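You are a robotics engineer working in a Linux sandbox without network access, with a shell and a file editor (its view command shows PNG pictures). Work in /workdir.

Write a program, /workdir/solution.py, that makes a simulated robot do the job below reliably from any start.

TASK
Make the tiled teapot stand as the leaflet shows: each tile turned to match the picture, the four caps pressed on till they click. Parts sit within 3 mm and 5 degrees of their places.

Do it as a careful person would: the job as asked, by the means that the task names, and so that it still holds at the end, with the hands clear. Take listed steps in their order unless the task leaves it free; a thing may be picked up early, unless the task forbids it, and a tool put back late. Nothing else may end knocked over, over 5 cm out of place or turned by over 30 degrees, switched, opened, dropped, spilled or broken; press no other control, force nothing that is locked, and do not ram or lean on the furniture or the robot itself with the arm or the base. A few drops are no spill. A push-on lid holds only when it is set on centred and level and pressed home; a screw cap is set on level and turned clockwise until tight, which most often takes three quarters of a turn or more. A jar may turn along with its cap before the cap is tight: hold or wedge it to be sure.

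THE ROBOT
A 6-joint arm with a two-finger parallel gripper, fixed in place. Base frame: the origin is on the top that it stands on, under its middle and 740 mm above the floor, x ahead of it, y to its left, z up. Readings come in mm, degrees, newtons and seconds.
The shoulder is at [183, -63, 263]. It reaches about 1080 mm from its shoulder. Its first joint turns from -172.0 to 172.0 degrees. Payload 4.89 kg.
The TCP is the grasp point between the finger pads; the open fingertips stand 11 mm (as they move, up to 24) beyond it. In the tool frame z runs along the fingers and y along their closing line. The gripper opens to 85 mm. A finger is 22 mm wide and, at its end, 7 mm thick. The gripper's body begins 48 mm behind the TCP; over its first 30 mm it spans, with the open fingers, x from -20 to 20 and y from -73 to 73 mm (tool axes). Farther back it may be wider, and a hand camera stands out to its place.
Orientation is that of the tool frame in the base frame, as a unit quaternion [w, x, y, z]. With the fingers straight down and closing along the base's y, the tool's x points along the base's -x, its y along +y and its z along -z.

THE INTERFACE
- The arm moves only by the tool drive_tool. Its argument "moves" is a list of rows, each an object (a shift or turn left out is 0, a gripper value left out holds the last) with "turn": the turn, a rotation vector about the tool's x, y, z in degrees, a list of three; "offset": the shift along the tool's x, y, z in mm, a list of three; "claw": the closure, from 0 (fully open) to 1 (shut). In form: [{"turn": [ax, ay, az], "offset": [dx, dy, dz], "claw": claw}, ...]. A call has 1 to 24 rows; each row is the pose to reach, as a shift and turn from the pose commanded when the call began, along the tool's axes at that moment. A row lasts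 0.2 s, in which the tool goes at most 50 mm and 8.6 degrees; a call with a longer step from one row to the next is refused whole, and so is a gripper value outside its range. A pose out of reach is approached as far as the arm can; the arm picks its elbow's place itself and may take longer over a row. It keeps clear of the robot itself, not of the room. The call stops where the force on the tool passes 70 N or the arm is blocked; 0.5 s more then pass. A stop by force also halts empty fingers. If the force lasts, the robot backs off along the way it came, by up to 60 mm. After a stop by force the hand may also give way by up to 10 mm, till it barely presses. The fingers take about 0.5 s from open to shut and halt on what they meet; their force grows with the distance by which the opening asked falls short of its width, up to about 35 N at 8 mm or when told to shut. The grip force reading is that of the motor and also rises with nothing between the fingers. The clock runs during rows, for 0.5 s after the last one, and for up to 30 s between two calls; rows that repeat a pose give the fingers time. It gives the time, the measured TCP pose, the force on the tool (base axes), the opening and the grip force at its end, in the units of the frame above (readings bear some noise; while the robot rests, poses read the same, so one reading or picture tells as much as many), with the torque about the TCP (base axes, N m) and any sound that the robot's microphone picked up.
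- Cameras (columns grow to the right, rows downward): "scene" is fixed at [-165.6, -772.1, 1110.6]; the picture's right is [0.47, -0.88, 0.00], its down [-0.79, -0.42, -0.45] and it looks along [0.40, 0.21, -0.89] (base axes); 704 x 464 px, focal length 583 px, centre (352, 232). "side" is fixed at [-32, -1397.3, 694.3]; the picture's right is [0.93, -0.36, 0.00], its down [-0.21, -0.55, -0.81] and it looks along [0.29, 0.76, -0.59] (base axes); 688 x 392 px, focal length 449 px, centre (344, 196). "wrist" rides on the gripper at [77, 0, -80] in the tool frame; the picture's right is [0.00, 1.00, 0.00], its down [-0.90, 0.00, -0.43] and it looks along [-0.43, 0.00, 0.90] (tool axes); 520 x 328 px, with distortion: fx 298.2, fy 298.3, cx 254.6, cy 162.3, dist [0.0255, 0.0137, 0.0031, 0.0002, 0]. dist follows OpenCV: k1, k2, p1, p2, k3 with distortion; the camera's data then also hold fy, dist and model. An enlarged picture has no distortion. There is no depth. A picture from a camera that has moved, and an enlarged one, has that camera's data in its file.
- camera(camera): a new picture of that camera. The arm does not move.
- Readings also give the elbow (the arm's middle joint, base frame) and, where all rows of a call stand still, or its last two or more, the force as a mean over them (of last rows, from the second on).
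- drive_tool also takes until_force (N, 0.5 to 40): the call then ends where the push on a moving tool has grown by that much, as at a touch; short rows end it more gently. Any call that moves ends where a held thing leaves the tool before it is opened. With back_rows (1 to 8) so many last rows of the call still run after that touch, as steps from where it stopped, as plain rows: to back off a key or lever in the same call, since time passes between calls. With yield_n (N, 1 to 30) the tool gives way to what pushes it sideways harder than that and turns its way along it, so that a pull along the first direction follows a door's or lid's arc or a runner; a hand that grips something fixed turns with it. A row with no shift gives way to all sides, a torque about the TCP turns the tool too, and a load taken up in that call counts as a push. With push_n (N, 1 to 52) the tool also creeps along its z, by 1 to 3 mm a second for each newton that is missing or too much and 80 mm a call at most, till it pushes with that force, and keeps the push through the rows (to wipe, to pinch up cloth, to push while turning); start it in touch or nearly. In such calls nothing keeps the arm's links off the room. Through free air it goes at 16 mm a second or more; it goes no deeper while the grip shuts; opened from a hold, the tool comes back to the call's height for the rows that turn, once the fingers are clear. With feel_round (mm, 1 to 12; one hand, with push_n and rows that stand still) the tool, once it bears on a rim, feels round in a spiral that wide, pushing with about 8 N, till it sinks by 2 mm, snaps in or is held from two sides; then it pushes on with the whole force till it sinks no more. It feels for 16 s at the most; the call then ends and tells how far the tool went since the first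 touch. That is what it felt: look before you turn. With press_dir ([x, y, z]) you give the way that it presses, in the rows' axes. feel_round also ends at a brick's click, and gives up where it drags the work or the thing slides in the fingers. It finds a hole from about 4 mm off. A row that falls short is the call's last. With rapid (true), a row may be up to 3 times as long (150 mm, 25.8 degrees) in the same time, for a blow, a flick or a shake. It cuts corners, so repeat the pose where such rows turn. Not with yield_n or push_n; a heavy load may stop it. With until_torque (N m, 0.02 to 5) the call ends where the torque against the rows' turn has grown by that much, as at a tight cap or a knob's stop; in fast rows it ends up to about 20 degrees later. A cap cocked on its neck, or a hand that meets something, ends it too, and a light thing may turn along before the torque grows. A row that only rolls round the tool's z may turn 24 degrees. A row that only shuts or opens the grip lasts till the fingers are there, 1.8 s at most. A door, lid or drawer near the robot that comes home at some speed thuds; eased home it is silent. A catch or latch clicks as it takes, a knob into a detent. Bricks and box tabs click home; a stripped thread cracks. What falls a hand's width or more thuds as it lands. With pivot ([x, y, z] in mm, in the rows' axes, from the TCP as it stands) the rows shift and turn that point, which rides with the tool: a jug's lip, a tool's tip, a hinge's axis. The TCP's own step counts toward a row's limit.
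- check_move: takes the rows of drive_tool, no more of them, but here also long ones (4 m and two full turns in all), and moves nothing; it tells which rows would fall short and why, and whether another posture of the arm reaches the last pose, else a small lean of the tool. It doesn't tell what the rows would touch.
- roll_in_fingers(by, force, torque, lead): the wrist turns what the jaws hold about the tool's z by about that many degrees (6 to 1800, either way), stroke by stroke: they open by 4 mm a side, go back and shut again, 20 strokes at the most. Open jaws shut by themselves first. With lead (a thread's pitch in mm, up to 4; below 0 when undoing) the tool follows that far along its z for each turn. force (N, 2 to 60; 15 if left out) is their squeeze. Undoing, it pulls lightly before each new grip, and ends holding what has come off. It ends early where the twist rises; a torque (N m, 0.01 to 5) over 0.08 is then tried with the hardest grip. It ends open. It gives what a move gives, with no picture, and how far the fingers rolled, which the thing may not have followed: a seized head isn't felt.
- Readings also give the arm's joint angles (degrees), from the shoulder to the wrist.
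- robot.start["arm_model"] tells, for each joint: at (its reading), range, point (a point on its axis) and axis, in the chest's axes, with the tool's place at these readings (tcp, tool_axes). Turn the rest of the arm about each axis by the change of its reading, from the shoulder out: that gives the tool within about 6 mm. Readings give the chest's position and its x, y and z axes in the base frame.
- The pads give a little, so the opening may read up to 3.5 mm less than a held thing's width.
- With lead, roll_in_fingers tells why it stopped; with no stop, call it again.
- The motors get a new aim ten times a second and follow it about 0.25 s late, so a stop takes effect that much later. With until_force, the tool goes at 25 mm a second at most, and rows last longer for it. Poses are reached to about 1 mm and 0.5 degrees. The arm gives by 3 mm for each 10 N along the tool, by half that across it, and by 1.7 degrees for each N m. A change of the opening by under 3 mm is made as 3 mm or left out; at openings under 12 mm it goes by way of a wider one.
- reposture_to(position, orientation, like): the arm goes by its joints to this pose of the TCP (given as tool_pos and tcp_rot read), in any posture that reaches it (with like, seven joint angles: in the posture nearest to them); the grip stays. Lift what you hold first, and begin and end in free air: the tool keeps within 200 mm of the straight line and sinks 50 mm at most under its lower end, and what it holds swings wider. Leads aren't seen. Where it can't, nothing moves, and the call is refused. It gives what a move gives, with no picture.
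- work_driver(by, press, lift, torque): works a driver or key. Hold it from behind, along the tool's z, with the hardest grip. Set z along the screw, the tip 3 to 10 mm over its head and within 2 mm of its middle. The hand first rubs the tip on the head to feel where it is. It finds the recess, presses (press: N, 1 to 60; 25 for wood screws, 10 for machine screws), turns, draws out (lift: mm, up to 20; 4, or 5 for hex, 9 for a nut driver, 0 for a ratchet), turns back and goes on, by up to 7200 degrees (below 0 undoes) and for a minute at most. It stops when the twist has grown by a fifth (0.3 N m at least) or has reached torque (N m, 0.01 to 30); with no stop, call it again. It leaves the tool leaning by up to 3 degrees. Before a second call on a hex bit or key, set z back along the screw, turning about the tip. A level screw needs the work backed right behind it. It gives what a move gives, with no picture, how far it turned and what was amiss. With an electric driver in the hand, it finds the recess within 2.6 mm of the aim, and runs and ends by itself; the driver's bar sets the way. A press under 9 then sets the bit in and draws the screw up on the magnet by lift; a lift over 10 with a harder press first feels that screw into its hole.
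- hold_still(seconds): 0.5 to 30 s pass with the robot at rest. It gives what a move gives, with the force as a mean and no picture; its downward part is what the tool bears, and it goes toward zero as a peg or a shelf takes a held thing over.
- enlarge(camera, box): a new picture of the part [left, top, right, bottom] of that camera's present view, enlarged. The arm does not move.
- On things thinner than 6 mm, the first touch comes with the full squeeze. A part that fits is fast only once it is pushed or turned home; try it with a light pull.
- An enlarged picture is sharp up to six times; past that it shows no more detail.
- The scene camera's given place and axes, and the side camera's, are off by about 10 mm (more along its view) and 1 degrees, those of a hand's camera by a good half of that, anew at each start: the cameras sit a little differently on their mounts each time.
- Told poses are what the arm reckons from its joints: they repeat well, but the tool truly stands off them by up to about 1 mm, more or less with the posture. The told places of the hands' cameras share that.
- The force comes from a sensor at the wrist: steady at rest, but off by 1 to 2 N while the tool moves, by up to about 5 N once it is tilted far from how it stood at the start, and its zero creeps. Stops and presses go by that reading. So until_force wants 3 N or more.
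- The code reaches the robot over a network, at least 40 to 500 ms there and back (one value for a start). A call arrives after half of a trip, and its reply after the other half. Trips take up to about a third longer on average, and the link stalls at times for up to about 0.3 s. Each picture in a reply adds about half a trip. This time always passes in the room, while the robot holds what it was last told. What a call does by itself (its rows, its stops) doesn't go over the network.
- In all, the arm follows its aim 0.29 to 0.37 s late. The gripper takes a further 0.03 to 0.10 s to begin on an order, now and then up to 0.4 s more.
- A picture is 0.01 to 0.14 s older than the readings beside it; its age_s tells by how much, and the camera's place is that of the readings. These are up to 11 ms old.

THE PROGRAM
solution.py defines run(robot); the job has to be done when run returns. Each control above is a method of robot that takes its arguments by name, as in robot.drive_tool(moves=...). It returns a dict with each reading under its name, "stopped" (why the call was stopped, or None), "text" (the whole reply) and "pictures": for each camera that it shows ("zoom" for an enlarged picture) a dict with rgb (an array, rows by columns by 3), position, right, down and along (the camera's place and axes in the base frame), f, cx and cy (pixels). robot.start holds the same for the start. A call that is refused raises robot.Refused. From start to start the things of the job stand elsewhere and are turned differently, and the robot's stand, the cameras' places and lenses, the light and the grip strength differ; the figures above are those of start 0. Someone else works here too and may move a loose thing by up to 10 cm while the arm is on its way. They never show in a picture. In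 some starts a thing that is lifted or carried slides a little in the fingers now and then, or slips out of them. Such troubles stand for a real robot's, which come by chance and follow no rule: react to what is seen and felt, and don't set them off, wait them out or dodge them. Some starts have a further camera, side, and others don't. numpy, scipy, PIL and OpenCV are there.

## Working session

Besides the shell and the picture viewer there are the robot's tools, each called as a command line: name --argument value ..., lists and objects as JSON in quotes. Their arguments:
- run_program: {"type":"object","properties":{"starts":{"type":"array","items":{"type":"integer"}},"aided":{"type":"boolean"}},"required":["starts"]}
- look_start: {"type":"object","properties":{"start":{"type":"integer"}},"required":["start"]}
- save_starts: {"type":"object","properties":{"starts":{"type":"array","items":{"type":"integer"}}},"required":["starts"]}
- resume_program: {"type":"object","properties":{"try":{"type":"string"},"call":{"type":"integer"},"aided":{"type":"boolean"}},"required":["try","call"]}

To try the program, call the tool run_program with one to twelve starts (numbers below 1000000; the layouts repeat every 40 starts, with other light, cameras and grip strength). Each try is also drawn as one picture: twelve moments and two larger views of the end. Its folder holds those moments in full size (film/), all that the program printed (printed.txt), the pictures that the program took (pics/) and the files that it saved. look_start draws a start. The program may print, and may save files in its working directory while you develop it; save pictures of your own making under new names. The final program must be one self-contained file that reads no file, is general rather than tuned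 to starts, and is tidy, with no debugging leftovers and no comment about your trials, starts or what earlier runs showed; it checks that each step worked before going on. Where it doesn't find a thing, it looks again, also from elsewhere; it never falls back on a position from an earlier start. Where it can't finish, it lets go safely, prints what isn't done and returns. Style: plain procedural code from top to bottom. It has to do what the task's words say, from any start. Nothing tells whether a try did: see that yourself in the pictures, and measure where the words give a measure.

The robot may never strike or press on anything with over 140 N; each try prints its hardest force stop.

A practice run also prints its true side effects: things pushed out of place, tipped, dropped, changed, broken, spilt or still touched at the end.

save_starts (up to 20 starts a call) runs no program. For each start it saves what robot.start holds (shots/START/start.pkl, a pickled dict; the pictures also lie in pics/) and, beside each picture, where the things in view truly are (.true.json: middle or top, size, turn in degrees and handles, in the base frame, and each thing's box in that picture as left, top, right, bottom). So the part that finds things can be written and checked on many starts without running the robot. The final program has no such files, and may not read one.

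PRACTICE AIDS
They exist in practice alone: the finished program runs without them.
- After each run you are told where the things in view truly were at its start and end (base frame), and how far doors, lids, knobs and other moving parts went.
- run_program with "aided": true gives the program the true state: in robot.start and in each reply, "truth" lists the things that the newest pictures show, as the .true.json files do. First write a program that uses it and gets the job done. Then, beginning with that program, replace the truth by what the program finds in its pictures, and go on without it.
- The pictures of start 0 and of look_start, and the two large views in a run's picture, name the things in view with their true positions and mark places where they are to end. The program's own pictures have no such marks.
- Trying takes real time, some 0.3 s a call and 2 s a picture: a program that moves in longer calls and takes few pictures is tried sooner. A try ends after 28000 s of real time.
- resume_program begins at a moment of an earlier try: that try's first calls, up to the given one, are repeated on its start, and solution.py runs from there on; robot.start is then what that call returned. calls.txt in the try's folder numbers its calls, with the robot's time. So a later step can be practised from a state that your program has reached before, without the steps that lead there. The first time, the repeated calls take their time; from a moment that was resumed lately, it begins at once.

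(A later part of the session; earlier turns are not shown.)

```bash
cd /workdir && cat src/7_main.py && cat src/1_motion.py
```

```text
# ---------------------------------------------------------------- the job

def leaflet_places():
    """The parts' places in the base's frame, in the leaflet's order.

    A part is let go of at its place plus entry, after coming straight down by lift.
    closing is the axis along which there is room for the fingers.
    """
    def place(kind, T, symmetry, lift, closing=None, entry=(0, 0, 0)):
        return SimpleNamespace(kind=kind, pose=T, symmetry=symmetry, lift=lift, closing=closing,
                               entry=np.array(entry, float), seen=None)

    rail_z, tile_z, cap_z = BASE_TOP + 7, BASE_TOP + TILE_THICK / 2, BASE_TOP + 14 + CAP_HALF
    places = [place("rail", pose(0, y, rail_z), 180, 27) for y in (-PIN_AT, PIN_AT)]
    places.append(place("flower tile", pose(z=tile_z), 90, 18))
    for turn, out in ((90, 0), (270, 0), (0, 1), (180, -1)):
        places.append(place("border tile", pose(rz=turn) @ pose(TILE_PITCH, 0, tile_z), 360, 18,
                            abs(out), (3 * out, 0, 0)))
    for turn, out in ((0, 1), (90, -1), (180, -1), (270, 1)):
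        places.append(place("corner tile", pose(rz=turn) @ pose(TILE_PITCH, TILE_PITCH, tile_z), 360, 18,
                            0, (18 * out, 0, 0)))
    places += [place("rail", pose(x, 0, rail_z, rz=90) @ pose(rx=180), 180, 14, entry=(0, 0, 6.5))
               for x in (-PIN_AT, PIN_AT)]
    return places + [place("cap", pose(rz=turn) @ pose(PIN_AT, PIN_AT, cap_z), 15, 15.5) for turn in range(0, 360, 90)]


def begin(robot):
    """Takes in the first readings. The scene camera is aimed at the middle of the work area."""
    start = robot.start
    arm.robot, arm.chest, arm.held = robot, start["chest position"], None
    arm.model = {name: np.array(value, float) for name, value in start["arm_model"].items()}
    arm.hub, arm.side, arm.clicks, arm.adrift = arm.model["point"][0][:2], 1, 0, False
    note(start)
    arm.aim, arm.camera_fix = arm.tool, np.eye(4)
    arm.lens = as_view(start["pictures"]["wrist"])
    arm.camera_mount, arm.pictures = inv(arm.tool) @ arm.lens.told, 1
    eye, along = (np.array(start["pictures"]["scene"][key]) for key in ("position", "along"))
    room.middle = eye - along * eye[2] / along[2]
    room.leaflet, room.base, room.known, room.surveys = None, None, False, 0
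    room.hints, room.bad_grips, room.used_spots = [], [], []
    room.places = leaflet_places()


def let_go():
    """Ends a step that went wrong with an empty hand."""
    if arm.held:
        note(arm.robot.hold_still(seconds=1))
        if arm.width > arm.held.width - 5:
            set_down()
        else:
            add_hint(arm.held.kind, at_height(arm.tool @ arm.held.grip, 10), 3)
            arm.held = None


def next_step(wary):
    """Does the next thing that the leaflet asks for. Returns False when nothing is left."""
    let_go()
    if not room.known:
        views = survey()
        find_base_and_leaflet(views)
        calibrate()
        room.leaflet = measure("leaflet", room.leaflet, views, 16, LEVEL, fine=8)[0]
        gather_hints(views)
        room.known = True
    place = next((place for place in room.places if place.seen is None), None)
    log("=====", place and place.kind, place and place.pose[:2, 3], dev_state())  # DEV
    if wary or place is None or place.entry[2]:     # the tiles have to be right before an upper rail goes on
        review()
    if place is not None:
        take_side(place)
        fetch(place)
        arm.clicks = 0
        put_in(place)
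        settle(place)
        room.bad_grips, room.used_spots = [], []
    return place is not None


def withdraw(start):
    """Takes the empty hand well clear of the stand."""
    try:
        let_go()
        if not travel(start, OPEN):
            look_at(room.middle, 430, yaws_near(present_yaw()))
    except (Trouble, arm.robot.Refused) as trouble:
        print(f"Not done: taking the hand away, as {trouble}.")


def run(robot):
    robot = DevRobot(robot)  # DEV
    begin(robot)
    start, failures, busy = arm.tool, 0, True
    dev_begin(robot)  # DEV
    while busy and failures < 8 and room.surveys < 12:
        try:
            busy, failures = next_step(failures > 1), 0
        except (Trouble, robot.Refused) as trouble:
            failures += 1
            print(f"A step failed: {trouble}.")
            log("TROUBLE", trouble)  # DEV
        finally:  # DEV
            dev_save()  # DEV
    withdraw(start)
    missing = [place.kind for place in room.places if place.seen is None]
    print("Not done: " + ", ".join(missing or ["the last check"]) if busy else "The stand is finished.")
"""Assembles the tiled teapot stand in the leaflet's order.

Lengths are in mm and angles in degrees. A pose is a 4 x 4 matrix, in the robot's
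base frame unless it is said to be in another one.
"""
import re
from functools import lru_cache
from itertools import product, takewhile
from types import SimpleNamespace

import cv2
import numpy as np
from scipy.ndimage import gaussian_filter1d
from scipy.spatial.transform import Rotation

OPEN = 85.0                # the gripper's widest opening
FINGER_HALF = 11.0         # half a finger's width
TRAVEL_Z = 90.0            # height of the TCP at which a held part clears the stand
SURVEY_Z = 330.0           # height of the TCP at which the hand clears the leaflet
POST = (-110.0, -135.0)    # where the mast on the robot's pedestal stands
COLUMN = 72.0              # the radius of the robot's foot
BASE_TOP, BOARD_TOP = 14.0, 9.0
PIN_AT, TILE_PITCH = 82.0, 48.0
LEAFLET_LEAN = 30.0
UP = np.array([0.0, 0.0, 1.0])

arm = SimpleNamespace()    # the robot, its last readings and its calibration
room = SimpleNamespace()   # what has been seen on the table


class Trouble(Exception):
    """A step did not work out."""


# ---------------------------------------------------------------- geometry

def pose(x=0.0, y=0.0, z=0.0, rx=0.0, ry=0.0, rz=0.0):
    """The pose with this shift and this rotation vector."""
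    T = np.eye(4)
    T[:3, :3] = cv2.Rodrigues(np.radians([float(rx), float(ry), float(rz)]))[0]
    T[:3, 3] = x, y, z
    return T


def numbers(T):
    """The shift and rotation vector of a pose."""
    return np.r_[T[:3, 3], Rotation.from_matrix(T[:3, :3]).as_rotvec(degrees=True)]


def inv(T):
    return np.linalg.inv(T)


def apply(T, points):
    return np.asarray(points, float) @ T[:3, :3].T + T[:3, 3]


def length(v):
    return np.linalg.norm(v, axis=-1)


def unit(v):
    return v / (length(v)[..., None] + 1e-12)


def wrap(angle, period=360.0):
    return (angle + period / 2) % period - period / 2


def bearing(v):
    return np.degrees(np.arctan2(v[1], v[0]))


def heading(T):
    """Where the x axis of a pose points, seen from above."""
    return bearing(T[:2, 0])


def tilt(T):
    """The angle between the z axis of a pose and straight up."""
    return np.degrees(np.arccos(np.clip(T[2, 2], -1, 1)))


def apart(A, B):
    """The distance between two poses, seen from above."""
    return length(A[:2, 3] - B[:2, 3])


def downward(place, yaw, lean=(0, 0, 0)):
    """The tool pose with the fingers down and the camera towards yaw, then leant over."""
    return pose(*place, *lean) @ pose(rz=yaw) @ pose(rx=180)


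def yaw_and_lean(T):
    """The yaw and lean with which downward gives a tool pose."""
    lean = unit(np.cross(T[:3, 2], UP)) * (180 - tilt(T))
    return heading(pose(0, 0, 0, *-lean) @ T), lean


def at_height(T, z):
    return pose(z=z - T[2, 3]) @ T


def box_corners(low, high):
    return np.array(list(product(*zip(low, high))), float)


def box_distance(points, low, high):
    """How far points lie outside a box; below zero inside it."""
    beyond = np.maximum(np.subtract(low, points), np.subtract(points, high))
    return length(np.maximum(beyond, 0)) + np.minimum(beyond.max(-1), 0)


# ---------------------------------------------------------------- the arm's shape

def tip_reach(width):
    """How far the fingertips stand beyond the TCP at this opening."""
    return np.sqrt(57.15 ** 2 - (width / 2 - 5.7) ** 2) - 32.95


def arm_frames(angles):
    """A point on each joint's axis, the axes and the tool pose at these joint angles."""
    model = arm.model
    T, points, axes = pose(*arm.chest), [], []
    for point, axis, turn in zip(model["point"], model["axis"], angles - model["at"]):
        points.append(apply(T, point))
        axes.append(T[:3, :3] @ axis)
        step = pose(0, 0, 0, *(axis * turn))
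        step[:3, 3] = point - step[:3, :3] @ point
        T = T @ step
    tool = pose(*model["tcp"])
    tool[:3, :3] = model["tool_axes"].T
    return np.array(points), np.array(axes), T @ tool


def solve_joints(T, angles):
    """Joint angles near the given ones that reach T, with the joints' places and axes; or None."""
    for _ in range(25):
        points, axes, tool = arm_frames(angles)
        turn = cv2.Rodrigues(T[:3, :3] @ tool[:3, :3].T)[0].ravel()
        miss = np.r_[T[:3, 3] - tool[:3, 3], 200 * turn]
        if length(miss) < 0.3:
            return angles, points, axes
        J = np.c_[np.cross(axes, tool[:3, 3] - points), 200 * axes].T
        step = np.degrees(J.T @ np.linalg.solve(J @ J.T + 4 * np.eye(6), miss))
        angles = angles + step * min(1, 20 / np.abs(step).max())
    return None


def obstacle_distance(points):
    """How far points are from the leaflet's stand and from the robot's pedestal."""
    distance = box_distance(points, (-165, -190, 55), (165, 105, 100))
    if room.leaflet is None:
        return distance
    sheet = box_distance(apply(inv(room.leaflet @ pose(ry=LEAFLET_LEAN)), points), (0, -213, -10), (20, 213, 303))
    prop = box_distance(apply(inv(room.leaflet), points), (100, -213, -10), (195, 213, 150))
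    return np.minimum(distance, np.minimum(sheet, prop))


def hand_balls(T, width):
    """The middles and radii of balls that cover the hand; the first six are the fingers."""
    side = width / 2
    balls = [(0, s * y, z, r) for y, z, r in
             ((side + 3, 12, 11), (side + 6, -10, 14), (side + 12, -35, 20), (44, -66, 22)) for s in (-1, 1)]
    balls = np.array(balls + [(0, 0, -90, 38), (0, 0, -125, 42), (0, 0, -180, 50),
                              (0, 0, -242, 60), (82, 0, -91, 30)], float)
    return apply(T, balls[:, :3]), balls[:, 3]


def hand_room(T, width):
    """The least gap between the hand, with its camera and what it holds, and the obstacles."""
    middles, radii = hand_balls(T, width)
    gap = (np.minimum(obstacle_distance(middles), reach_of(middles) - COLUMN) - radii).min()
    if arm.held:
        half = half_size(arm.held.kind)
        edges = np.linspace(*np.split(box_corners(-half, half), 2), 9)
        gap = min(gap, obstacle_distance(apply(T @ arm.held.grip, edges)).min())
    return gap


def hand_height(T):
    """How far the hand's body and camera are above the stand or any part that may lie there."""
    middles, radii = hand_balls(T, 0)
    over_stand = length(middles[:, :2] - room.middle[:2]) < 135 + radii
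    return (middles[:, 2] - radii - np.where(over_stand, 41, 23))[6:].min()


def reach_of(places):
    """How far places are from the arm's first joint, seen from above."""
    return length(places[..., :2] - arm.hub)


def to_easy_reach(places):
    """The level way from places to the ring round the robot where the arm works best."""
    out = (places - np.r_[arm.hub, 0]) * (1, 1, 0)
    return (500 + 70 * arm.side) * unit(out) - out


def arm_room(path, angles):
    """The least gap that the arm's links keep on a path from these joint angles.

    What a joint has left of its range, and what the elbow lacks of being folded or straight, counts as a gap too.
    """
    least, (low, high) = np.inf, arm.model["range"].T
    for T in path:
        solved = solve_joints(T, angles)
        if solved is None or least < -15:
            return -np.inf
        angles, points, axes = solved
        shoulder, elbow, wrist1, wrist2 = points[2:6]
        thick = np.r_[np.linspace(shoulder, elbow + 131 * axes[1], 10), [elbow + 20 * axes[1], elbow + 75 * axes[1]]]
        thin = np.r_[np.linspace(elbow, wrist1, 16), np.linspace(wrist1 - 20 * axes[1], wrist2, 5)]
        least = min(least, obstacle_distance(thick).min() - 62, obstacle_distance(thin).min() - 44,
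                    thin[:, 2].min() - 85, length(thin[:, :2] - POST).min() - 130,
                    length(apply(T, (0, 0, -230)) - shoulder) - 128, 7 * (158.7 - angles[3]), 4 * (angles[3] - 4),
                    5 * np.minimum(angles - low, high - angles)[low < high].min())
    return least


def wrist_side():
    """1 if the forearm ends on the robot's side of the tool, -1 if it ends beyond it."""
    return int(np.sign(arm.angles[5]))


def usual_angles(T, side):
    """Rough joint angles that reach T with the elbow up and the wrist on this side."""
    out = apply(T, (0, 0, -242))[:2] - arm.hub
    first = bearing(out) - np.degrees(np.arcsin(min(1, 134 / length(out))))
    raised = np.degrees(np.arcsin(np.clip((length(out) - 20 - 100 * side) / 817, 0.2, 0.95)))
    half_turn = 90 + 90 * side
    return np.array([first, raised, 0, 180 - 2 * raised, half_turn - raised, 90 * side,
                     wrap(first - yaw_and_lean(T)[0] + half_turn)])


def best_posture(*path):
    """The gap that the links keep on a path, and the wrist's side for it.

    The wrist changes sides only with an empty hand, and all work at a place is done from one side.
    """
    at_stand = length(path[-1][:2, 3] - room.middle[:2]) < 130 and path[-1][2, 3] < 200
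    for side in [wrist_side()] if arm.held else [arm.side] if at_stand else sorted({arm.side, 1}):
        gap = arm_room(path, usual_angles(path[0], side))
        if gap > 8:
            break
    return gap, side


def can_be_at(T, width):
    return hand_room(T, width) > 3 and best_posture(T)[0] > 12


def above(T, height, up=UP):
    """The tool pose this far above T; aslant where the arm's reach or an overhang asks for it."""
    out, along = unit(to_easy_reach(T[:3, 3])), unit(np.cross(T[:3, 1], UP))
    slants = [*np.outer((0, 0.15, 0.3), out), *np.outer((0.6, 1.2, 2, 3), along * np.sign(along @ out))]
    poses = [pose(*height * (up + slant)) @ T for slant in slants]
    need = min(8, hand_room(T, arm.width) - 1)
    free = [P for P in poses if all(hand_room(between, arm.width) > need for between in line(T, P, 12))] or poses
    return next((P for P in free[:3] if best_posture(P)[0] > 14), free[0])


# ---------------------------------------------------------------- moving

def line(A, B, step=45.0, turn=8.0):
    """Poses from A (left out) to B, at most one row apart."""
    move = numbers(inv(A) @ B)
    count = int(max(1, np.ceil(length(move[:3]) / step), np.ceil(length(move[3:]) / turn)))
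    return [A @ pose(*(move * (k + 1) / count)) for k in range(count)]


def sweep(A, B, spin, curved, detour, timing):
    """Poses from A to B, straight or curved round the robot, while the hand spins."""
    a, b = complex(*(A[:2, 3] - arm.hub)), complex(*(B[:2, 3] - arm.hub))
    (yaw, lean_a), (_, lean_b) = yaw_and_lean(A), yaw_and_lean(B)
    t = np.linspace(0, 1, 600)
    spot = a + (b - a) * t
    if curved:
        spot = np.interp(t, (0, 1), np.abs([a, b])) * np.exp(1j * np.interp(t, (0, 1), np.angle([a, b])))
    place = np.c_[arm.hub[0] + spot.real, arm.hub[1] + spot.imag, np.interp(t, (0, 1), (A[2, 3], B[2, 3]))]
    place += np.outer(np.interp(t, (0, 0.25, 0.75, 1), (0, 1, 1, 0)), detour)
    turned = spin * np.interp(t, timing, (0, 1))
    effort = np.maximum(length(np.diff(place, axis=0)) / 38,
                        (np.abs(np.diff(turned)) + np.diff(t) * length(lean_b - lean_a)) / 7)
    effort = np.r_[0, np.cumsum(effort + 1e-6)]
    picks = np.searchsorted(effort, np.linspace(0, effort[-1], int(effort[-1]) + 2)[1:-1])
    return [downward(place[k], yaw + turned[k], lean_a + (lean_b - lean_a) * t[k]) for k in picks] + [B]


def rows_for(path):
    """The rows for a path, with turns that run on past half a circle."""
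    rows, turn = [], np.zeros(3)
    for T in path:
        move = numbers(inv(arm.aim) @ T)
        turn = move[3:] - 360 * unit(move[3:]) * (length(move[3:] - turn) > 180)
        rows.append({"offset": move[:3].tolist(), "turn": turn.tolist()})
    return rows


def robot_objection(path):
    """What the robot has against a path, such as that it would meet itself; or nothing."""
    rows = list(takewhile(lambda row: length(row["turn"]) < 290, rows_for(path)))
    picks = np.unique(np.linspace(len(rows) - 1, 0, min(24, len(rows))).round().astype(int))
    text = arm.robot.check_move(moves=[rows[k] for k in picks])["text"]
    if "short by" in text: log("check:", path[-1][:3, 3], text[text.index("("):][:90])  # DEV
    return text if "short by" in text else ""


def note(reply):
    """Keeps the readings of a reply."""
    w, x, y, z = reply["tcp_rot"]
    arm.tool = pose(*reply["tool_pos"], *Rotation.from_quat([x, y, z, w]).as_rotvec(degrees=True))
    arm.angles = np.array(reply["joint angles"], float)
    arm.width = reply["grip_width"]
    arm.force = np.array(reply["ft_force"], float)
    arm.reply = reply
    arm.clicks += len(re.findall("^heard:.*(snap|click)", reply["text"], re.MULTILINE))
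    dev_note(reply)  # DEV


def drive(path, width=None, **options):
    """Runs the tool along a path. Returns False if it was stopped or fell short."""
    for first in range(0, len(path), 24):
        piece = path[first:first + 24]
        rows = rows_for(piece)
        if width is not None:
            rows[0]["claw"] = float(np.clip(1 - width / OPEN, 0, 1))
        note(arm.robot.drive_tool(moves=rows, **options))
        if arm.reply["stopped"] or "out of reach" in arm.reply["text"]:
            arm.aim, arm.adrift = arm.tool, True
            return False
        arm.aim = piece[-1]
    return True


def reposture(T, like=None):
    """Takes the tool by the joints to a pose nearby, in free air. This also gives the robot its aim anew."""
    log("anchor", numbers(inv(T) @ arm.tool))  # DEV
    x, y, z, w = Rotation.from_matrix(T[:3, :3]).as_quat().tolist()
    like = arm.angles if like is None else like
    try:
        note(arm.robot.reposture_to(position=T[:3, 3].tolist(), orientation=[w, x, y, z], like=like.tolist()))
        arm.aim, arm.adrift = T, False
    except arm.robot.Refused:
        log("REPOSTURE refused")  # DEV
        arm.aim = arm.tool
        move(T, T)


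def routes(A, B):
    """Paths from A to B that keep the hand off the obstacles, the simplest first."""
    spin = wrap(yaw_and_lean(B)[0] - yaw_and_lean(A)[0])
    back = -room.leaflet[:3, 0] if room.leaflet is not None else np.zeros(3)
    easy = unit(to_easy_reach((A[:3, 3] + B[:3, 3]) / 2))
    need = min(12, hand_room(A, arm.width) - 1, hand_room(B, arm.width) - 1)
    detours = [(0, 0, 0), 50 * (back + UP), 90 * easy + 40 * UP, 130 * UP, 125 * (back + UP),
               130 * easy + 260 * UP, (140, 0, 30)]
    for detour, timing, curved, turn in product(detours, ((0, 1), (0.3, 0.7), (0, 0.4), (0.6, 1)), (True, False),
                                                (spin, spin - np.copysign(360, spin))):
        path = sweep(A, B, turn, curved, detour, timing)
        if all(hand_room(T, arm.width) > need and hand_height(T) > 10 for T in path):
            yield path


def at_travel_height(T):
    return above(T, max(0, TRAVEL_Z - T[2, 3], 35 - hand_height(T)))


def take_route(T, width, onward, gap):
    """Takes the tool up, over and down to T, on a route that leaves the links about this gap, if there is one."""
    start, end = at_travel_height(arm.aim), at_travel_height(T)
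    rise = line(arm.aim, start) if start[2, 3] > arm.aim[2, 3] + 1 else []
    need, asked = min(40, gap, arm_room([arm.aim, *rise], arm.angles)) - 6, 0
    for middle in routes(start, end):
        path = rise + middle + line(end, T, step=25)
        if arm_room([*path, *onward], arm.angles) <= need:
            continue
        objection = robot_objection([*path, *onward])
        if not objection:
            if not drive(path + [T], width) and arm.reply["stopped"]:
                raise Trouble("the arm stopped on its way: " + arm.reply["stopped"])
            arrived = arm.aim is T
            if arrived and (arm.adrift or length((arm.tool - T)[:3, 3]) > 1.8):
                reposture(T)
            return arrived
        asked += 1
        if "(row 1:" in objection and (rise or asked > 10):
            place = arm.aim[:3, 3]
            reposture(downward(place + 40 * unit(to_easy_reach(place)) + 70 * UP, yaw_and_lean(arm.aim)[0]))
            raise Trouble("the arm was in its own way")
        if asked == (2 if "no clear posture" in objection else 14):
            break
    return False


def swing_wrist(side):
    """Swings the wrist over to a side, at a spot well in front of the leaflet."""
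    spots = [apply(pose(*arm.hub, rz=turn), (400, 0, 150)) for turn in range(-110, 111, 10)]
    spots = [spot for spot in spots if apply(inv(room.leaflet), spot)[0] < -300]
    for spot in sorted(spots, key=lambda spot: length(spot - room.middle))[:4]:
        yaw = usual_angles(downward(spot, 0), side)[0] + 90
        T = downward(spot, yaw + 180 * (abs(wrap(yaw - yaw_and_lean(arm.aim)[0])) > 90))
        if take_route(T, None, (), 20):
            reposture(T, usual_angles(T, side))
            log("SWUNG", side, spot, arm.angles)  # DEV
            if wrist_side() == side:
                return
    raise Trouble("the wrist cannot be swung over")


def travel(T, width=None, onward=()):
    """Takes the tool to T through free air, if there is a way there and on through the onward poses."""
    if hand_room(T, max(arm.width, width or 0)) < 3:
        return False
    end = at_travel_height(T)
    gap, side = best_posture(end, *line(end, T, step=25), *onward)
    if gap > 8 and side != wrist_side():
        swing_wrist(side)
    return gap > 8 and take_route(T, width, onward, gap)


def move(*poses, step=45.0, width=None):
    """Runs the tool straight from pose to pose, over short ways that should be free."""
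    path = [T for A, B in zip((arm.aim, *poses), poses) for T in line(A, B, step)]
    if not drive(path, width):
        raise Trouble("the arm did not get there: " + (arm.reply["stopped"] or "out of reach"))


def feel_towards(T, force=5.0, step=2.0):
    """Moves slowly towards T till the tool touches something. Returns how far it fell short."""
    way, adrift = unit((T - arm.aim)[:3, 3]), arm.adrift
    if drive(line(arm.aim, T, step=step), until_force=force):
        return 0.0
    if "as was asked" not in (arm.reply["stopped"] or ""):
        raise Trouble("the arm did not get there: " + (arm.reply["stopped"] or "out of reach"))
    short = way @ (T - arm.tool)[:3, 3]
    arm.aim, arm.adrift = pose(*-short * way) @ T, adrift
    return short


def push_down(force, **options):
    """Lets the tool push straight down with this force."""
    drive([arm.aim] * 6, push_n=force, press_dir=(-arm.aim[2, :3]).tolist(), **options)
    arm.aim, arm.adrift = arm.tool, True
```

```bash
cd /workdir && cat src/5_look.py && cat src/4_spot.py
```

```text
# ---------------------------------------------------------------- looking round

LEVEL = (20, 20, 0, 0, 0, 5)     # the slack of a thing that stands flat on the table
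SIDEWAYS = (1, 1, 1, 0, 0, 0)    # the slack for the small errors of a single view
LYING_AT = {"rail": 14, "cap": 9, **dict.fromkeys(TILES, 20)}     # usual height of what is spotted


def yaws_near(yaw, step=30):
    return sorted(yaw + np.arange(-180, 180, step), key=lambda other: abs(other - yaw))


def present_yaw():
    return yaw_and_lean(arm.aim)[0]


def look_at(point, distance, yaws, sideways=0.0):
    """Brings the hand camera this far from a point, at the first yaw that the arm can get to."""
    in_view = apply(arm.camera_mount @ arm.camera_fix, (sideways, -0.06 * distance, distance))
    axis = np.cross(UP, unit(to_easy_reach(point)))
    for lean, yaw in sorted(product((0, 10, 20, 30), enumerate(yaws)), key=lambda way: way[0] + 2.5 * way[1][0]):
        T = downward(point, yaw[1], lean * axis) @ pose(*-in_view)
        if room.leaflet is None:
            T = at_height(T, max(T[2, 3], SURVEY_Z))
        if hand_room(T, OPEN) > 10 and travel(T, None if arm.held else OPEN):
            return True
    return False


def survey():
    """Pictures of the whole work area from above; from other places at each call."""
    room.surveys += 1
    arm.side = 1
    DEV.tag = "survey"  # DEV
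    first = bearing(arm.aim[:3, 3] - room.middle) + 17 * room.surveys
    views = []
    for radius, turns in ((400, range(0, 360, 36)), (130, range(315, 0, -90))):
        for turn in turns:
            point = apply(pose(*room.middle, rz=first + turn), (radius, 0, 0))
            point += max(0, 270 - reach_of(point)) * unit(to_easy_reach(point))
            if look_at(point, 430, yaws_near(first + turn + 180, 45)):
                views.append(take_view())
    if not views:
        raise Trouble("the hand camera cannot be brought over the table")
    return views


def find_base_and_leaflet(views):
    """Finds the base, and the leaflet on its stand, which the arm has to keep clear of.

    The base's x axis is made to point away from one who reads the leaflet.
    """
    def best_fit(kind, z, radius):
        fits = [(score, *measure(kind, at_height(T, z), views, 30, LEVEL, fine=10))
                for score, T in spot(kind, plan_view(views, room.middle, radius, 7), 0.5)[:4]]
        score, T, quality = max(fits, key=lambda fit: fit[0] + fit[2], default=(0, None, 0))
        log(kind, [(round(float(s), 2), round(float(q), 2)) for s, _, q in fits], numbers(T) if quality else None)  # DEV
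        if score + quality < 0.85:
            raise Trouble(f"the {kind} is not to be seen")
        return T

    base = best_fit("base", 0, 450)
    room.middle = base[:3, 3]
    if room.leaflet is None:
        room.leaflet = best_fit("leaflet", 6, 500)
    away = heading(room.leaflet if room.base is None else room.base)
    room.base = pose(*room.middle, rz=away + wrap(heading(base) - away, 90))


def without_fitted(view, kinds=PARTS):
    """The view with the parts of these kinds that are in the stand left out."""
    view = SimpleNamespace(**{**vars(view), "clear": view.clear.copy()})
    for place in room.places:
        if place.seen is not None and place.kind in kinds:
            hide(view, shell(place.kind, room.base @ place.seen))
    return view


def base_views(yaw, distance, aim=(0, 0), sideways=0.0):
    """A picture of the base without what is on it, or none. aim is taken from the camera's side."""
    DEV.tag = "base"  # DEV
    point = apply(pose(*room.base[:3, 3], rz=yaw), (*aim, BASE_TOP))
    if not look_at(point, distance, yaws_near(yaw), sideways):
        return []
    return [without_fitted(take_view(shell("base", room.base), 15))]


def corner_views(yaw):
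    """A picture of a corner of the base, from low enough for a held part to fall harmlessly."""
    return base_views(yaw, 175, (50, 70))


def measure_base(reach):
    """Measures the base from all four sides."""
    views = [view for yaw in square_yaw() + np.arange(0, 360, 90) for view in corner_views(yaw)]
    T, quality = measure("base", room.base, views, reach, LEVEL)
    if quality < 0.5:
        room.known = False
        raise Trouble("the base is no longer where it was seen")
    room.base = T


def calibrate():
    """Finds how the camera sits on the hand, from pictures of the base from all sides."""
    far, near, old_fix = [], [], arm.camera_fix
    for yaw in square_yaw() + np.arange(0, 360, 90):
        far += base_views(yaw, 320, sideways=-80) + base_views(yaw, 320, sideways=80)
        near += corner_views(yaw)
    for views, reach, camera_slack in ((far + near, 25, (7, 7, 7, 1, 1, 1)), (near, 1.5, (1, 1, 0, 0, 0, 0))):
        room.base, quality = measure("base", room.base, views, reach, LEVEL, camera_slack)
        log("calibrated", numbers(room.base), quality, numbers(arm.camera_fix), len(views))  # DEV
        if quality < 0.55:
            arm.camera_fix = old_fix
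            raise Trouble("the pictures of the base do not agree")


def square_yaw():
    """The yaw nearest to the present one that is square to the base."""
    return present_yaw() + wrap(heading(room.base) - present_yaw(), 90)


def spot_loose(kind, view, middle, radius):
    """Like spot, for the parts in a view that are not yet fitted."""
    view = without_fitted(view, TILES if kind in TILES else [kind])
    hide(view, shell("leaflet", room.leaflet))
    doubt = 0.3 if kind == "cap" else 0     # the stand's pins and yellow paint look like caps
    return [(score - doubt * covers("base", room.base, T[:3, 3], 12), T)
            for score, T in spot(kind, plan_view([view], middle, radius, LYING_AT[kind]), 0.6)]


def add_hint(kind, T, score):
    """Notes where a part of a kind may lie. A score of 2 is for one that has been measured."""
    rivals = [hint for hint in room.hints if hint.kind == kind and apart(hint.pose, T) < 14]
    if all(hint.score <= score for hint in rivals):
        room.hints = [hint for hint in room.hints if all(hint is not rival for rival in rivals)]
        room.hints.append(SimpleNamespace(kind=kind, pose=T, score=score))


def gather_hints(views):
    """Notes what the survey's pictures show of loose parts and of free table."""
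    room.hints = []
    wanted = {place.kind for place in room.places if place.seen is None}
    for view, kind in product(views, wanted):
        for score, T in spot_loose(kind, view, apply(camera_of(view), 400 * UP), 330):
            add_hint(kind, T, score)
    room.plan = plan_view(views, room.middle, 560, 0)


def ways_to_lie(kind):
    """The ways in which a part may lie, as poses from the rough one, with the slack of each."""
    if kind in TILES:
        return [(pose(0, 0, 0, *lean, 0) @ pose(z=-TILE_THICK / 2), (6, 6, 6, 10, 10, 8))
                for lean in [(0, 0), *disc(0, 0, 17)[::12]]]
    if kind == "rail":
        return [(pose(rx=roll), (8, 6, 6, 0.3, 3, 3)) for roll in (0, 35, 90, 180, 270, 325)]
    rolls = [(0, 0), (0, 180), *product(range(0, 360, 45), (40, 90))]
    return [(pose(rz=yaw) @ pose(ry=roll), (5, 5, 5, *[12 if roll % 180 else 2] * 2, 0)) for yaw, roll in rolls]


def bore_facing(T, view):
    """How squarely the end of a cap at T that should have the bore faces the camera."""
    return -unit(apply(inv(T), camera_of(view)[:3, 3]))[2]


def shows_bore(T, view):
    """Whether a view shows the bore's sharp rim where a cap at T should have it."""
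    T = measure("cap", T, [view], 2, SIDEWAYS)[0]
    circles = apply(T, [lifted(disc(0, 0, radius), -CAP_HALF) for radius in np.linspace(2.4, 6.4, 11)])
    shades = np.log(sample(cv2.GaussianBlur(view.rgb, (0, 0), 1), project(view, circles)[0]).mean(2) + 10)
    rim, face = (np.median(steps.max(0)) for steps in np.split(np.abs(np.diff(shades, axis=0)), [6]))
    log("   bore", rim, face, bore_facing(T, view))  # DEV
    return rim > 2.5 * face + 0.02


def measure_cap(T, views):
    """Tells the ends of a cap apart, whose outline fits T. Returns its pose and the quality."""
    ways = [measure("cap", T @ pose(rx=turn), views, 3, (3, 3, 3, 3, 3, 0), fine=1.2)[0] for turn in (0, 180)]
    with_bore = [T for T in ways if any(shows_bore(T, view) for view in views if bore_facing(T, view) > 0.3)]
    T = min(with_bore or ways, key=lambda T: max(bore_facing(T, view) for view in views))
    quality = np.mean([measure("cap", T, [view], 2, SIDEWAYS)[1] for view in views])
    for ground in (0, BOARD_TOP):
        if abs(T[2, 2]) > 0.99 and abs(T[2, 3] - CAP_HALF - ground) < 3:
            T = pose(*T[:2, 3], ground + CAP_HALF, rx=180 * (T[2, 2] < 0))
    return T, quality


def measure_loose(kind, rough, views):
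    """The pose of a loose part that best explains the views, and its quality."""
    def evidence(fit):
        return fit[1] * (sum(len(visible_edges(kind, fit[0], view)) for view in views) if kind == "rail" else 1)

    for home in (room.base @ place.pose for place in room.places if place.kind == kind == "rail"):
        if covers(kind, home, rough[:3, 3], 6) and abs(home[:3, 0] @ rough[:3, 0]) > 0.99:      # it hangs on the pins
            views = [without_fitted(view, [kind]) for view in views]
            return measure(kind, pose(z=3) @ home, views, 4, (0, 0, 3, 0, 3, 0), fine=2)
    sight = (camera_of(views[0]) - rough)[:3, 3]
    rises = (8, 16, 24) if covers("base", room.base, rough[:3, 3], 0) else (0,)
    fits = [measure(kind, pose(*rise * sight / sight[2]) @ rough @ lie, views, 6, slack)
            for rise in rises for lie, slack in ways_to_lie(kind)]
    log("   lies", [(round(tilt(T)), round(float(q), 2), round(evidence((T, q)))) for T, q in sorted(fits, key=evidence)[::-1][:7]])  # DEV
    T, quality = max(fits, key=evidence)
    return measure_cap(T, views) if kind == "cap" else (T, quality)


def examine(kind, hint):
    """Looks closely where a part may lie. Returns its pose and the pictures, or None."""
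    DEV.tag = "examine " + kind  # DEV
    yaw = present_yaw()
    if kind == "rail":
        yaw += wrap(heading(hint.pose) + 90 - yaw, 180)
    for _ in range(3 if hint.score > 0.78 or reach_of(hint.pose[:3, 3]) < 250 else 1):
        if not look_at(hint.pose[:3, 3], 210, yaws_near(yaw), -40):
            return None
        yaw = present_yaw()
        found = spot_loose(kind, take_view(), hint.pose[:3, 3], 200)
        log("examine", kind, hint.pose[:3, 3], round(float(hint.score), 2), [(round(float(s), 2), round(apart(T, hint.pose))) for s, T in found][:5])  # DEV
        if found:
            rough = max(found, key=lambda one: one[0] - min(apart(one[1], hint.pose), 40) / 200)[1]
            views = [take_view(shell(kind, rough), 22)]
            # From one side alone, a cap's outline leaves open which way it leans.
            for turn, sideways in ((120, -40), (240, -40)) if kind == "cap" else ((0, 50),):
                if look_at(rough[:3, 3], 210, yaws_near(yaw + turn), sideways):
                    views.append(take_view(shell(kind, rough), 22))
            T, quality = measure_loose(kind, rough, views)
            log("   ->", T[:3, 3], "yaw", heading(T), "tilt", tilt(T), "q", quality, dev_truth(kind, T)); dev_mark(kind, T); DEV.shots[-1]["rough"] = rough, len(views)  # DEV
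            if quality > 0.6:
                for score, other in found:
                    if other is not rough and (score > 0.9 or apart(other, hint.pose) < 14):
                        add_hint(kind, other, score)
                return T, views
        yaw += 150 if kind == "rail" else 100
    return None


def upset(T, place):
    """By what angle a part at T has to be turned over for its place."""
    return abs(tilt(T) - tilt(place.pose))


def find_part(place):
    """Finds a loose part for a place, if possible one that lies the right way up."""
    def promise(hint):
        return hint.score if hint.score < 2 or upset(hint.pose, place) < 50 else 0.78 - upset(hint.pose, place) / 1e4

    for search in range(3):
        if search:
            gather_hints(survey())
        for _ in range(14):
            hints = [hint for hint in room.hints if hint.kind == place.kind]
            if place.kind == "rail" and search < 2:
                hints = [hint for hint in hints if hint.score != 2 or upset(hint.pose, place) < 130]
            if not hints:
                break
            hint = max(hints, key=promise)
            room.hints = [other for other in room.hints if other is not hint]
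            found = examine(place.kind, hint)
            if found:
                add_hint(place.kind, found[0], 2)
                if hint.score == 2 or upset(found[0], place) < 50:
                    return found
    raise Trouble(f"no {place.kind} is to be found")


def greenness(plan):
    return cv2.GaussianBlur(plan.shades[..., 1] - plan.shades[..., 0], (5, 5), 1.5)


def free_spots(radius):
    """Places in easy reach where the table is bare for this radius, the best first, each looked at anew."""
    places, green = room.plan.places, greenness(room.plan)
    table = np.nanmedian(green[covers("base", room.base, places, 30) & ~covers("base", room.base, places, 10)])
    space = CELL * cv2.distanceTransform(np.pad(np.uint8(green > table - 0.09), 1), cv2.DIST_L2, 5)[1:-1, 1:-1]
    headroom = obstacle_distance(places.reshape(-1, 3) + 60 * UP).reshape(space.shape)
    awkward = length(to_easy_reach(places)) + length(places - room.middle) / 3
    merit = np.minimum(space, max(160, radius + 70)) + 0.5 * np.minimum(headroom, 280) - 0.3 * awkward
    merit -= 20 * sum(length(places - used) < 80 for used in room.used_spots)
    merit[(space < radius) | (apply(inv(room.leaflet), places)[..., 0] > -60)] = -np.inf
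    merit[(reach_of(places) < 320) | (reach_of(places) > (850 if wrist_side() > 0 else 580))] = -np.inf
    while merit.max() > -np.inf:
        DEV.tag = "free"  # DEV
        middle = places[np.unravel_index(merit.argmax(), merit.shape)]
        merit[length(places - middle) < 60] = -np.inf
        if best_posture(downward(middle + TRAVEL_Z * UP, present_yaw()))[0] < 25:
            continue
        aims = apply(pose(*middle, rz=present_yaw()), [(0.4 * radius, 60, 0), (-0.4 * radius, -60, 0)])
        views = [take_view() for aim in aims if look_at(aim, 190, yaws_near(present_yaw()))]
        if views:
            plan = plan_view(views, middle, radius, 0)
            green = greenness(plan)[length(plan.places - middle) < radius]
            log("free spot", middle, table, np.nanmin(green), np.nanmedian(green))  # DEV
            if np.nanmin(green) > max(np.nanmedian(green), table - 0.05) - 0.12:
                yield middle


# ---------------------------------------------------------------- spotting things

CELL = 2.0                 # the size of a pixel in a plan view


def plan_view(views, middle, radius, z):
    """The views laid onto the level plane at height z, as if seen from straight above."""
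    steps = np.arange(-radius, radius + 1, CELL)
    places = np.dstack(np.meshgrid(middle[0] + steps, middle[1] + steps, z))
    rgb, weight = 0, 0
    for view in views:
        pixels = project(view, places)[0]
        steepness = unit(camera_of(view)[:3, 3] - places)[..., 2]
        share = sample(view.clear, pixels) * (steepness > 0.62) * steepness ** 12
        shrink = CELL * view.focal / (camera_of(view)[2, 3] - z)
        rgb = rgb + share[..., None] * sample(cv2.GaussianBlur(view.rgb, (0, 0), 0.35 * shrink), pixels)
        weight = weight + share
    rgb = (rgb / (weight[..., None] + 1e-9)).astype(np.float32)
    shades = np.where(weight[..., None] > 0, np.log(rgb + 10), np.nan).astype(np.float32)
    return SimpleNamespace(places=places, rgb=rgb, shades=shades, known=weight > 0)


def outline_probes(kind):
    """Pairs of points just inside and outside a thing's outline."""
    if kind == "leaflet":
        return [((6, y), (-8, y)) for y in np.linspace(-200, 200, 21)]
    if kind == "cap":
        return [(3 * ray, 16 * ray) for ray in disc(0, 0, 1)[::6]]
    if kind == "base":
        side = [((90, y), (106, y)) for y in np.linspace(-80, 80, 6)]
        return np.r_[side, np.flip(side, 2), np.negative(side), -np.flip(side, 2)]
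    side = [((x, 3), (x, 17)) for x in np.linspace(-80, 80, 9)] + [((84, y), (99, y)) for y in (-3, 3)]
    return np.r_[side, np.negative(side)]


def outline_scores(kind, plan):
    """For each heading, how well a thing's outline fits at each place of a plan view."""
    probes = outline_probes(kind)
    layer = cv2.GaussianBlur(plan.shades @ np.float32(bodies(kind)[0][1]), (3, 3), 1) / 2
    size, rim = len(layer), 110
    layer = np.pad(layer, rim, constant_values=np.nan)
    for yaw in range(0, {"leaflet": 360, "base": 90, "rail": 180, "cap": 1}[kind], 3):
        cells = np.round(probes @ pose(rz=yaw)[:2, :2].T / CELL).astype(int) + rim
        score = np.zeros((size, size), np.float32)
        for (x0, y0), (x1, y1) in cells:
            step = layer[y0:y0 + size, x0:x0 + size] - layer[y1:y1 + size, x1:x1 + size]
            score += cv2.patchNaNs(step, 0).clip(-1, 1)
        if kind == "leaflet":       # it faces the base
            behind, beside = np.moveaxis((plan.places - room.middle)[..., :2] @ pose(rz=yaw)[:2, :2], 2, 0)
            score *= (behind > 90) & (np.abs(beside) < 260)
        yield yaw, score / len(cells)


def pattern_scores(kind, plan):
    """For each heading, how well a tile's pattern matches at each place of a plan view."""
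    cells = CELL * np.dstack(np.meshgrid(np.arange(-12, 13), np.arange(-12, 13)))
    inside = (length(cells) < 24.5).astype(np.float32)
    emphasis = np.eye(3, dtype=np.float32) - 0.17
    picture = plan.rgb @ emphasis
    spread = cv2.filter2D(picture ** 2, -1, inside) - cv2.filter2D(picture, -1, inside) ** 2 / inside.sum()
    spread = np.sqrt(spread.sum(2) + 12 ** 2 * inside.sum())
    whole = cv2.filter2D(plan.known.astype(np.float32), -1, inside) > 0.95 * inside.sum()
    face = cv2.GaussianBlur(tile_face(kind), (0, 0), 13) @ emphasis
    for yaw in range(0, 90 if kind == "flower tile" else 360, 9):
        pattern = sample(face, cells @ pose(rz=yaw)[:2, :2] * 10 + 319.5)
        pattern = (pattern - pattern[inside > 0].mean(0)) * inside[..., None]
        match = cv2.matchTemplate(picture, pattern / np.linalg.norm(pattern), cv2.TM_CCORR)
        yield yaw, np.pad(match, 12) * whole / spread


def covers(kind, T, places, margin):
    """Whether places lie within a margin of a thing at T, seen from above."""
    return (np.abs(apply(inv(pose(*T[:3, 3], rz=heading(T))), places)) < half_size(kind) + margin)[..., :2].all(-1)


def spot(kind, plan, least=0.55):
    """Rough poses of the things of a kind in a plan view, as (score, pose), the best first."""
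    best, yaws = np.zeros((2, *plan.known.shape), np.float32)
    for yaw, score in (pattern_scores if kind in TILES else outline_scores)(kind, plan):
        score = cv2.GaussianBlur(score, (0, 0), 0.5 if kind in TILES else 1.2)
        yaws[score > best] = yaw
        best = np.maximum(best, score)
    found = []
    while best.max() > least and len(found) < 12:
        cell = np.unravel_index(best.argmax(), best.shape)
        T = pose(*plan.places[cell], rz=yaws[cell])
        found.append((best[cell], T))
        best[covers(kind, T, plan.places, 8)] = 0
    return found
```

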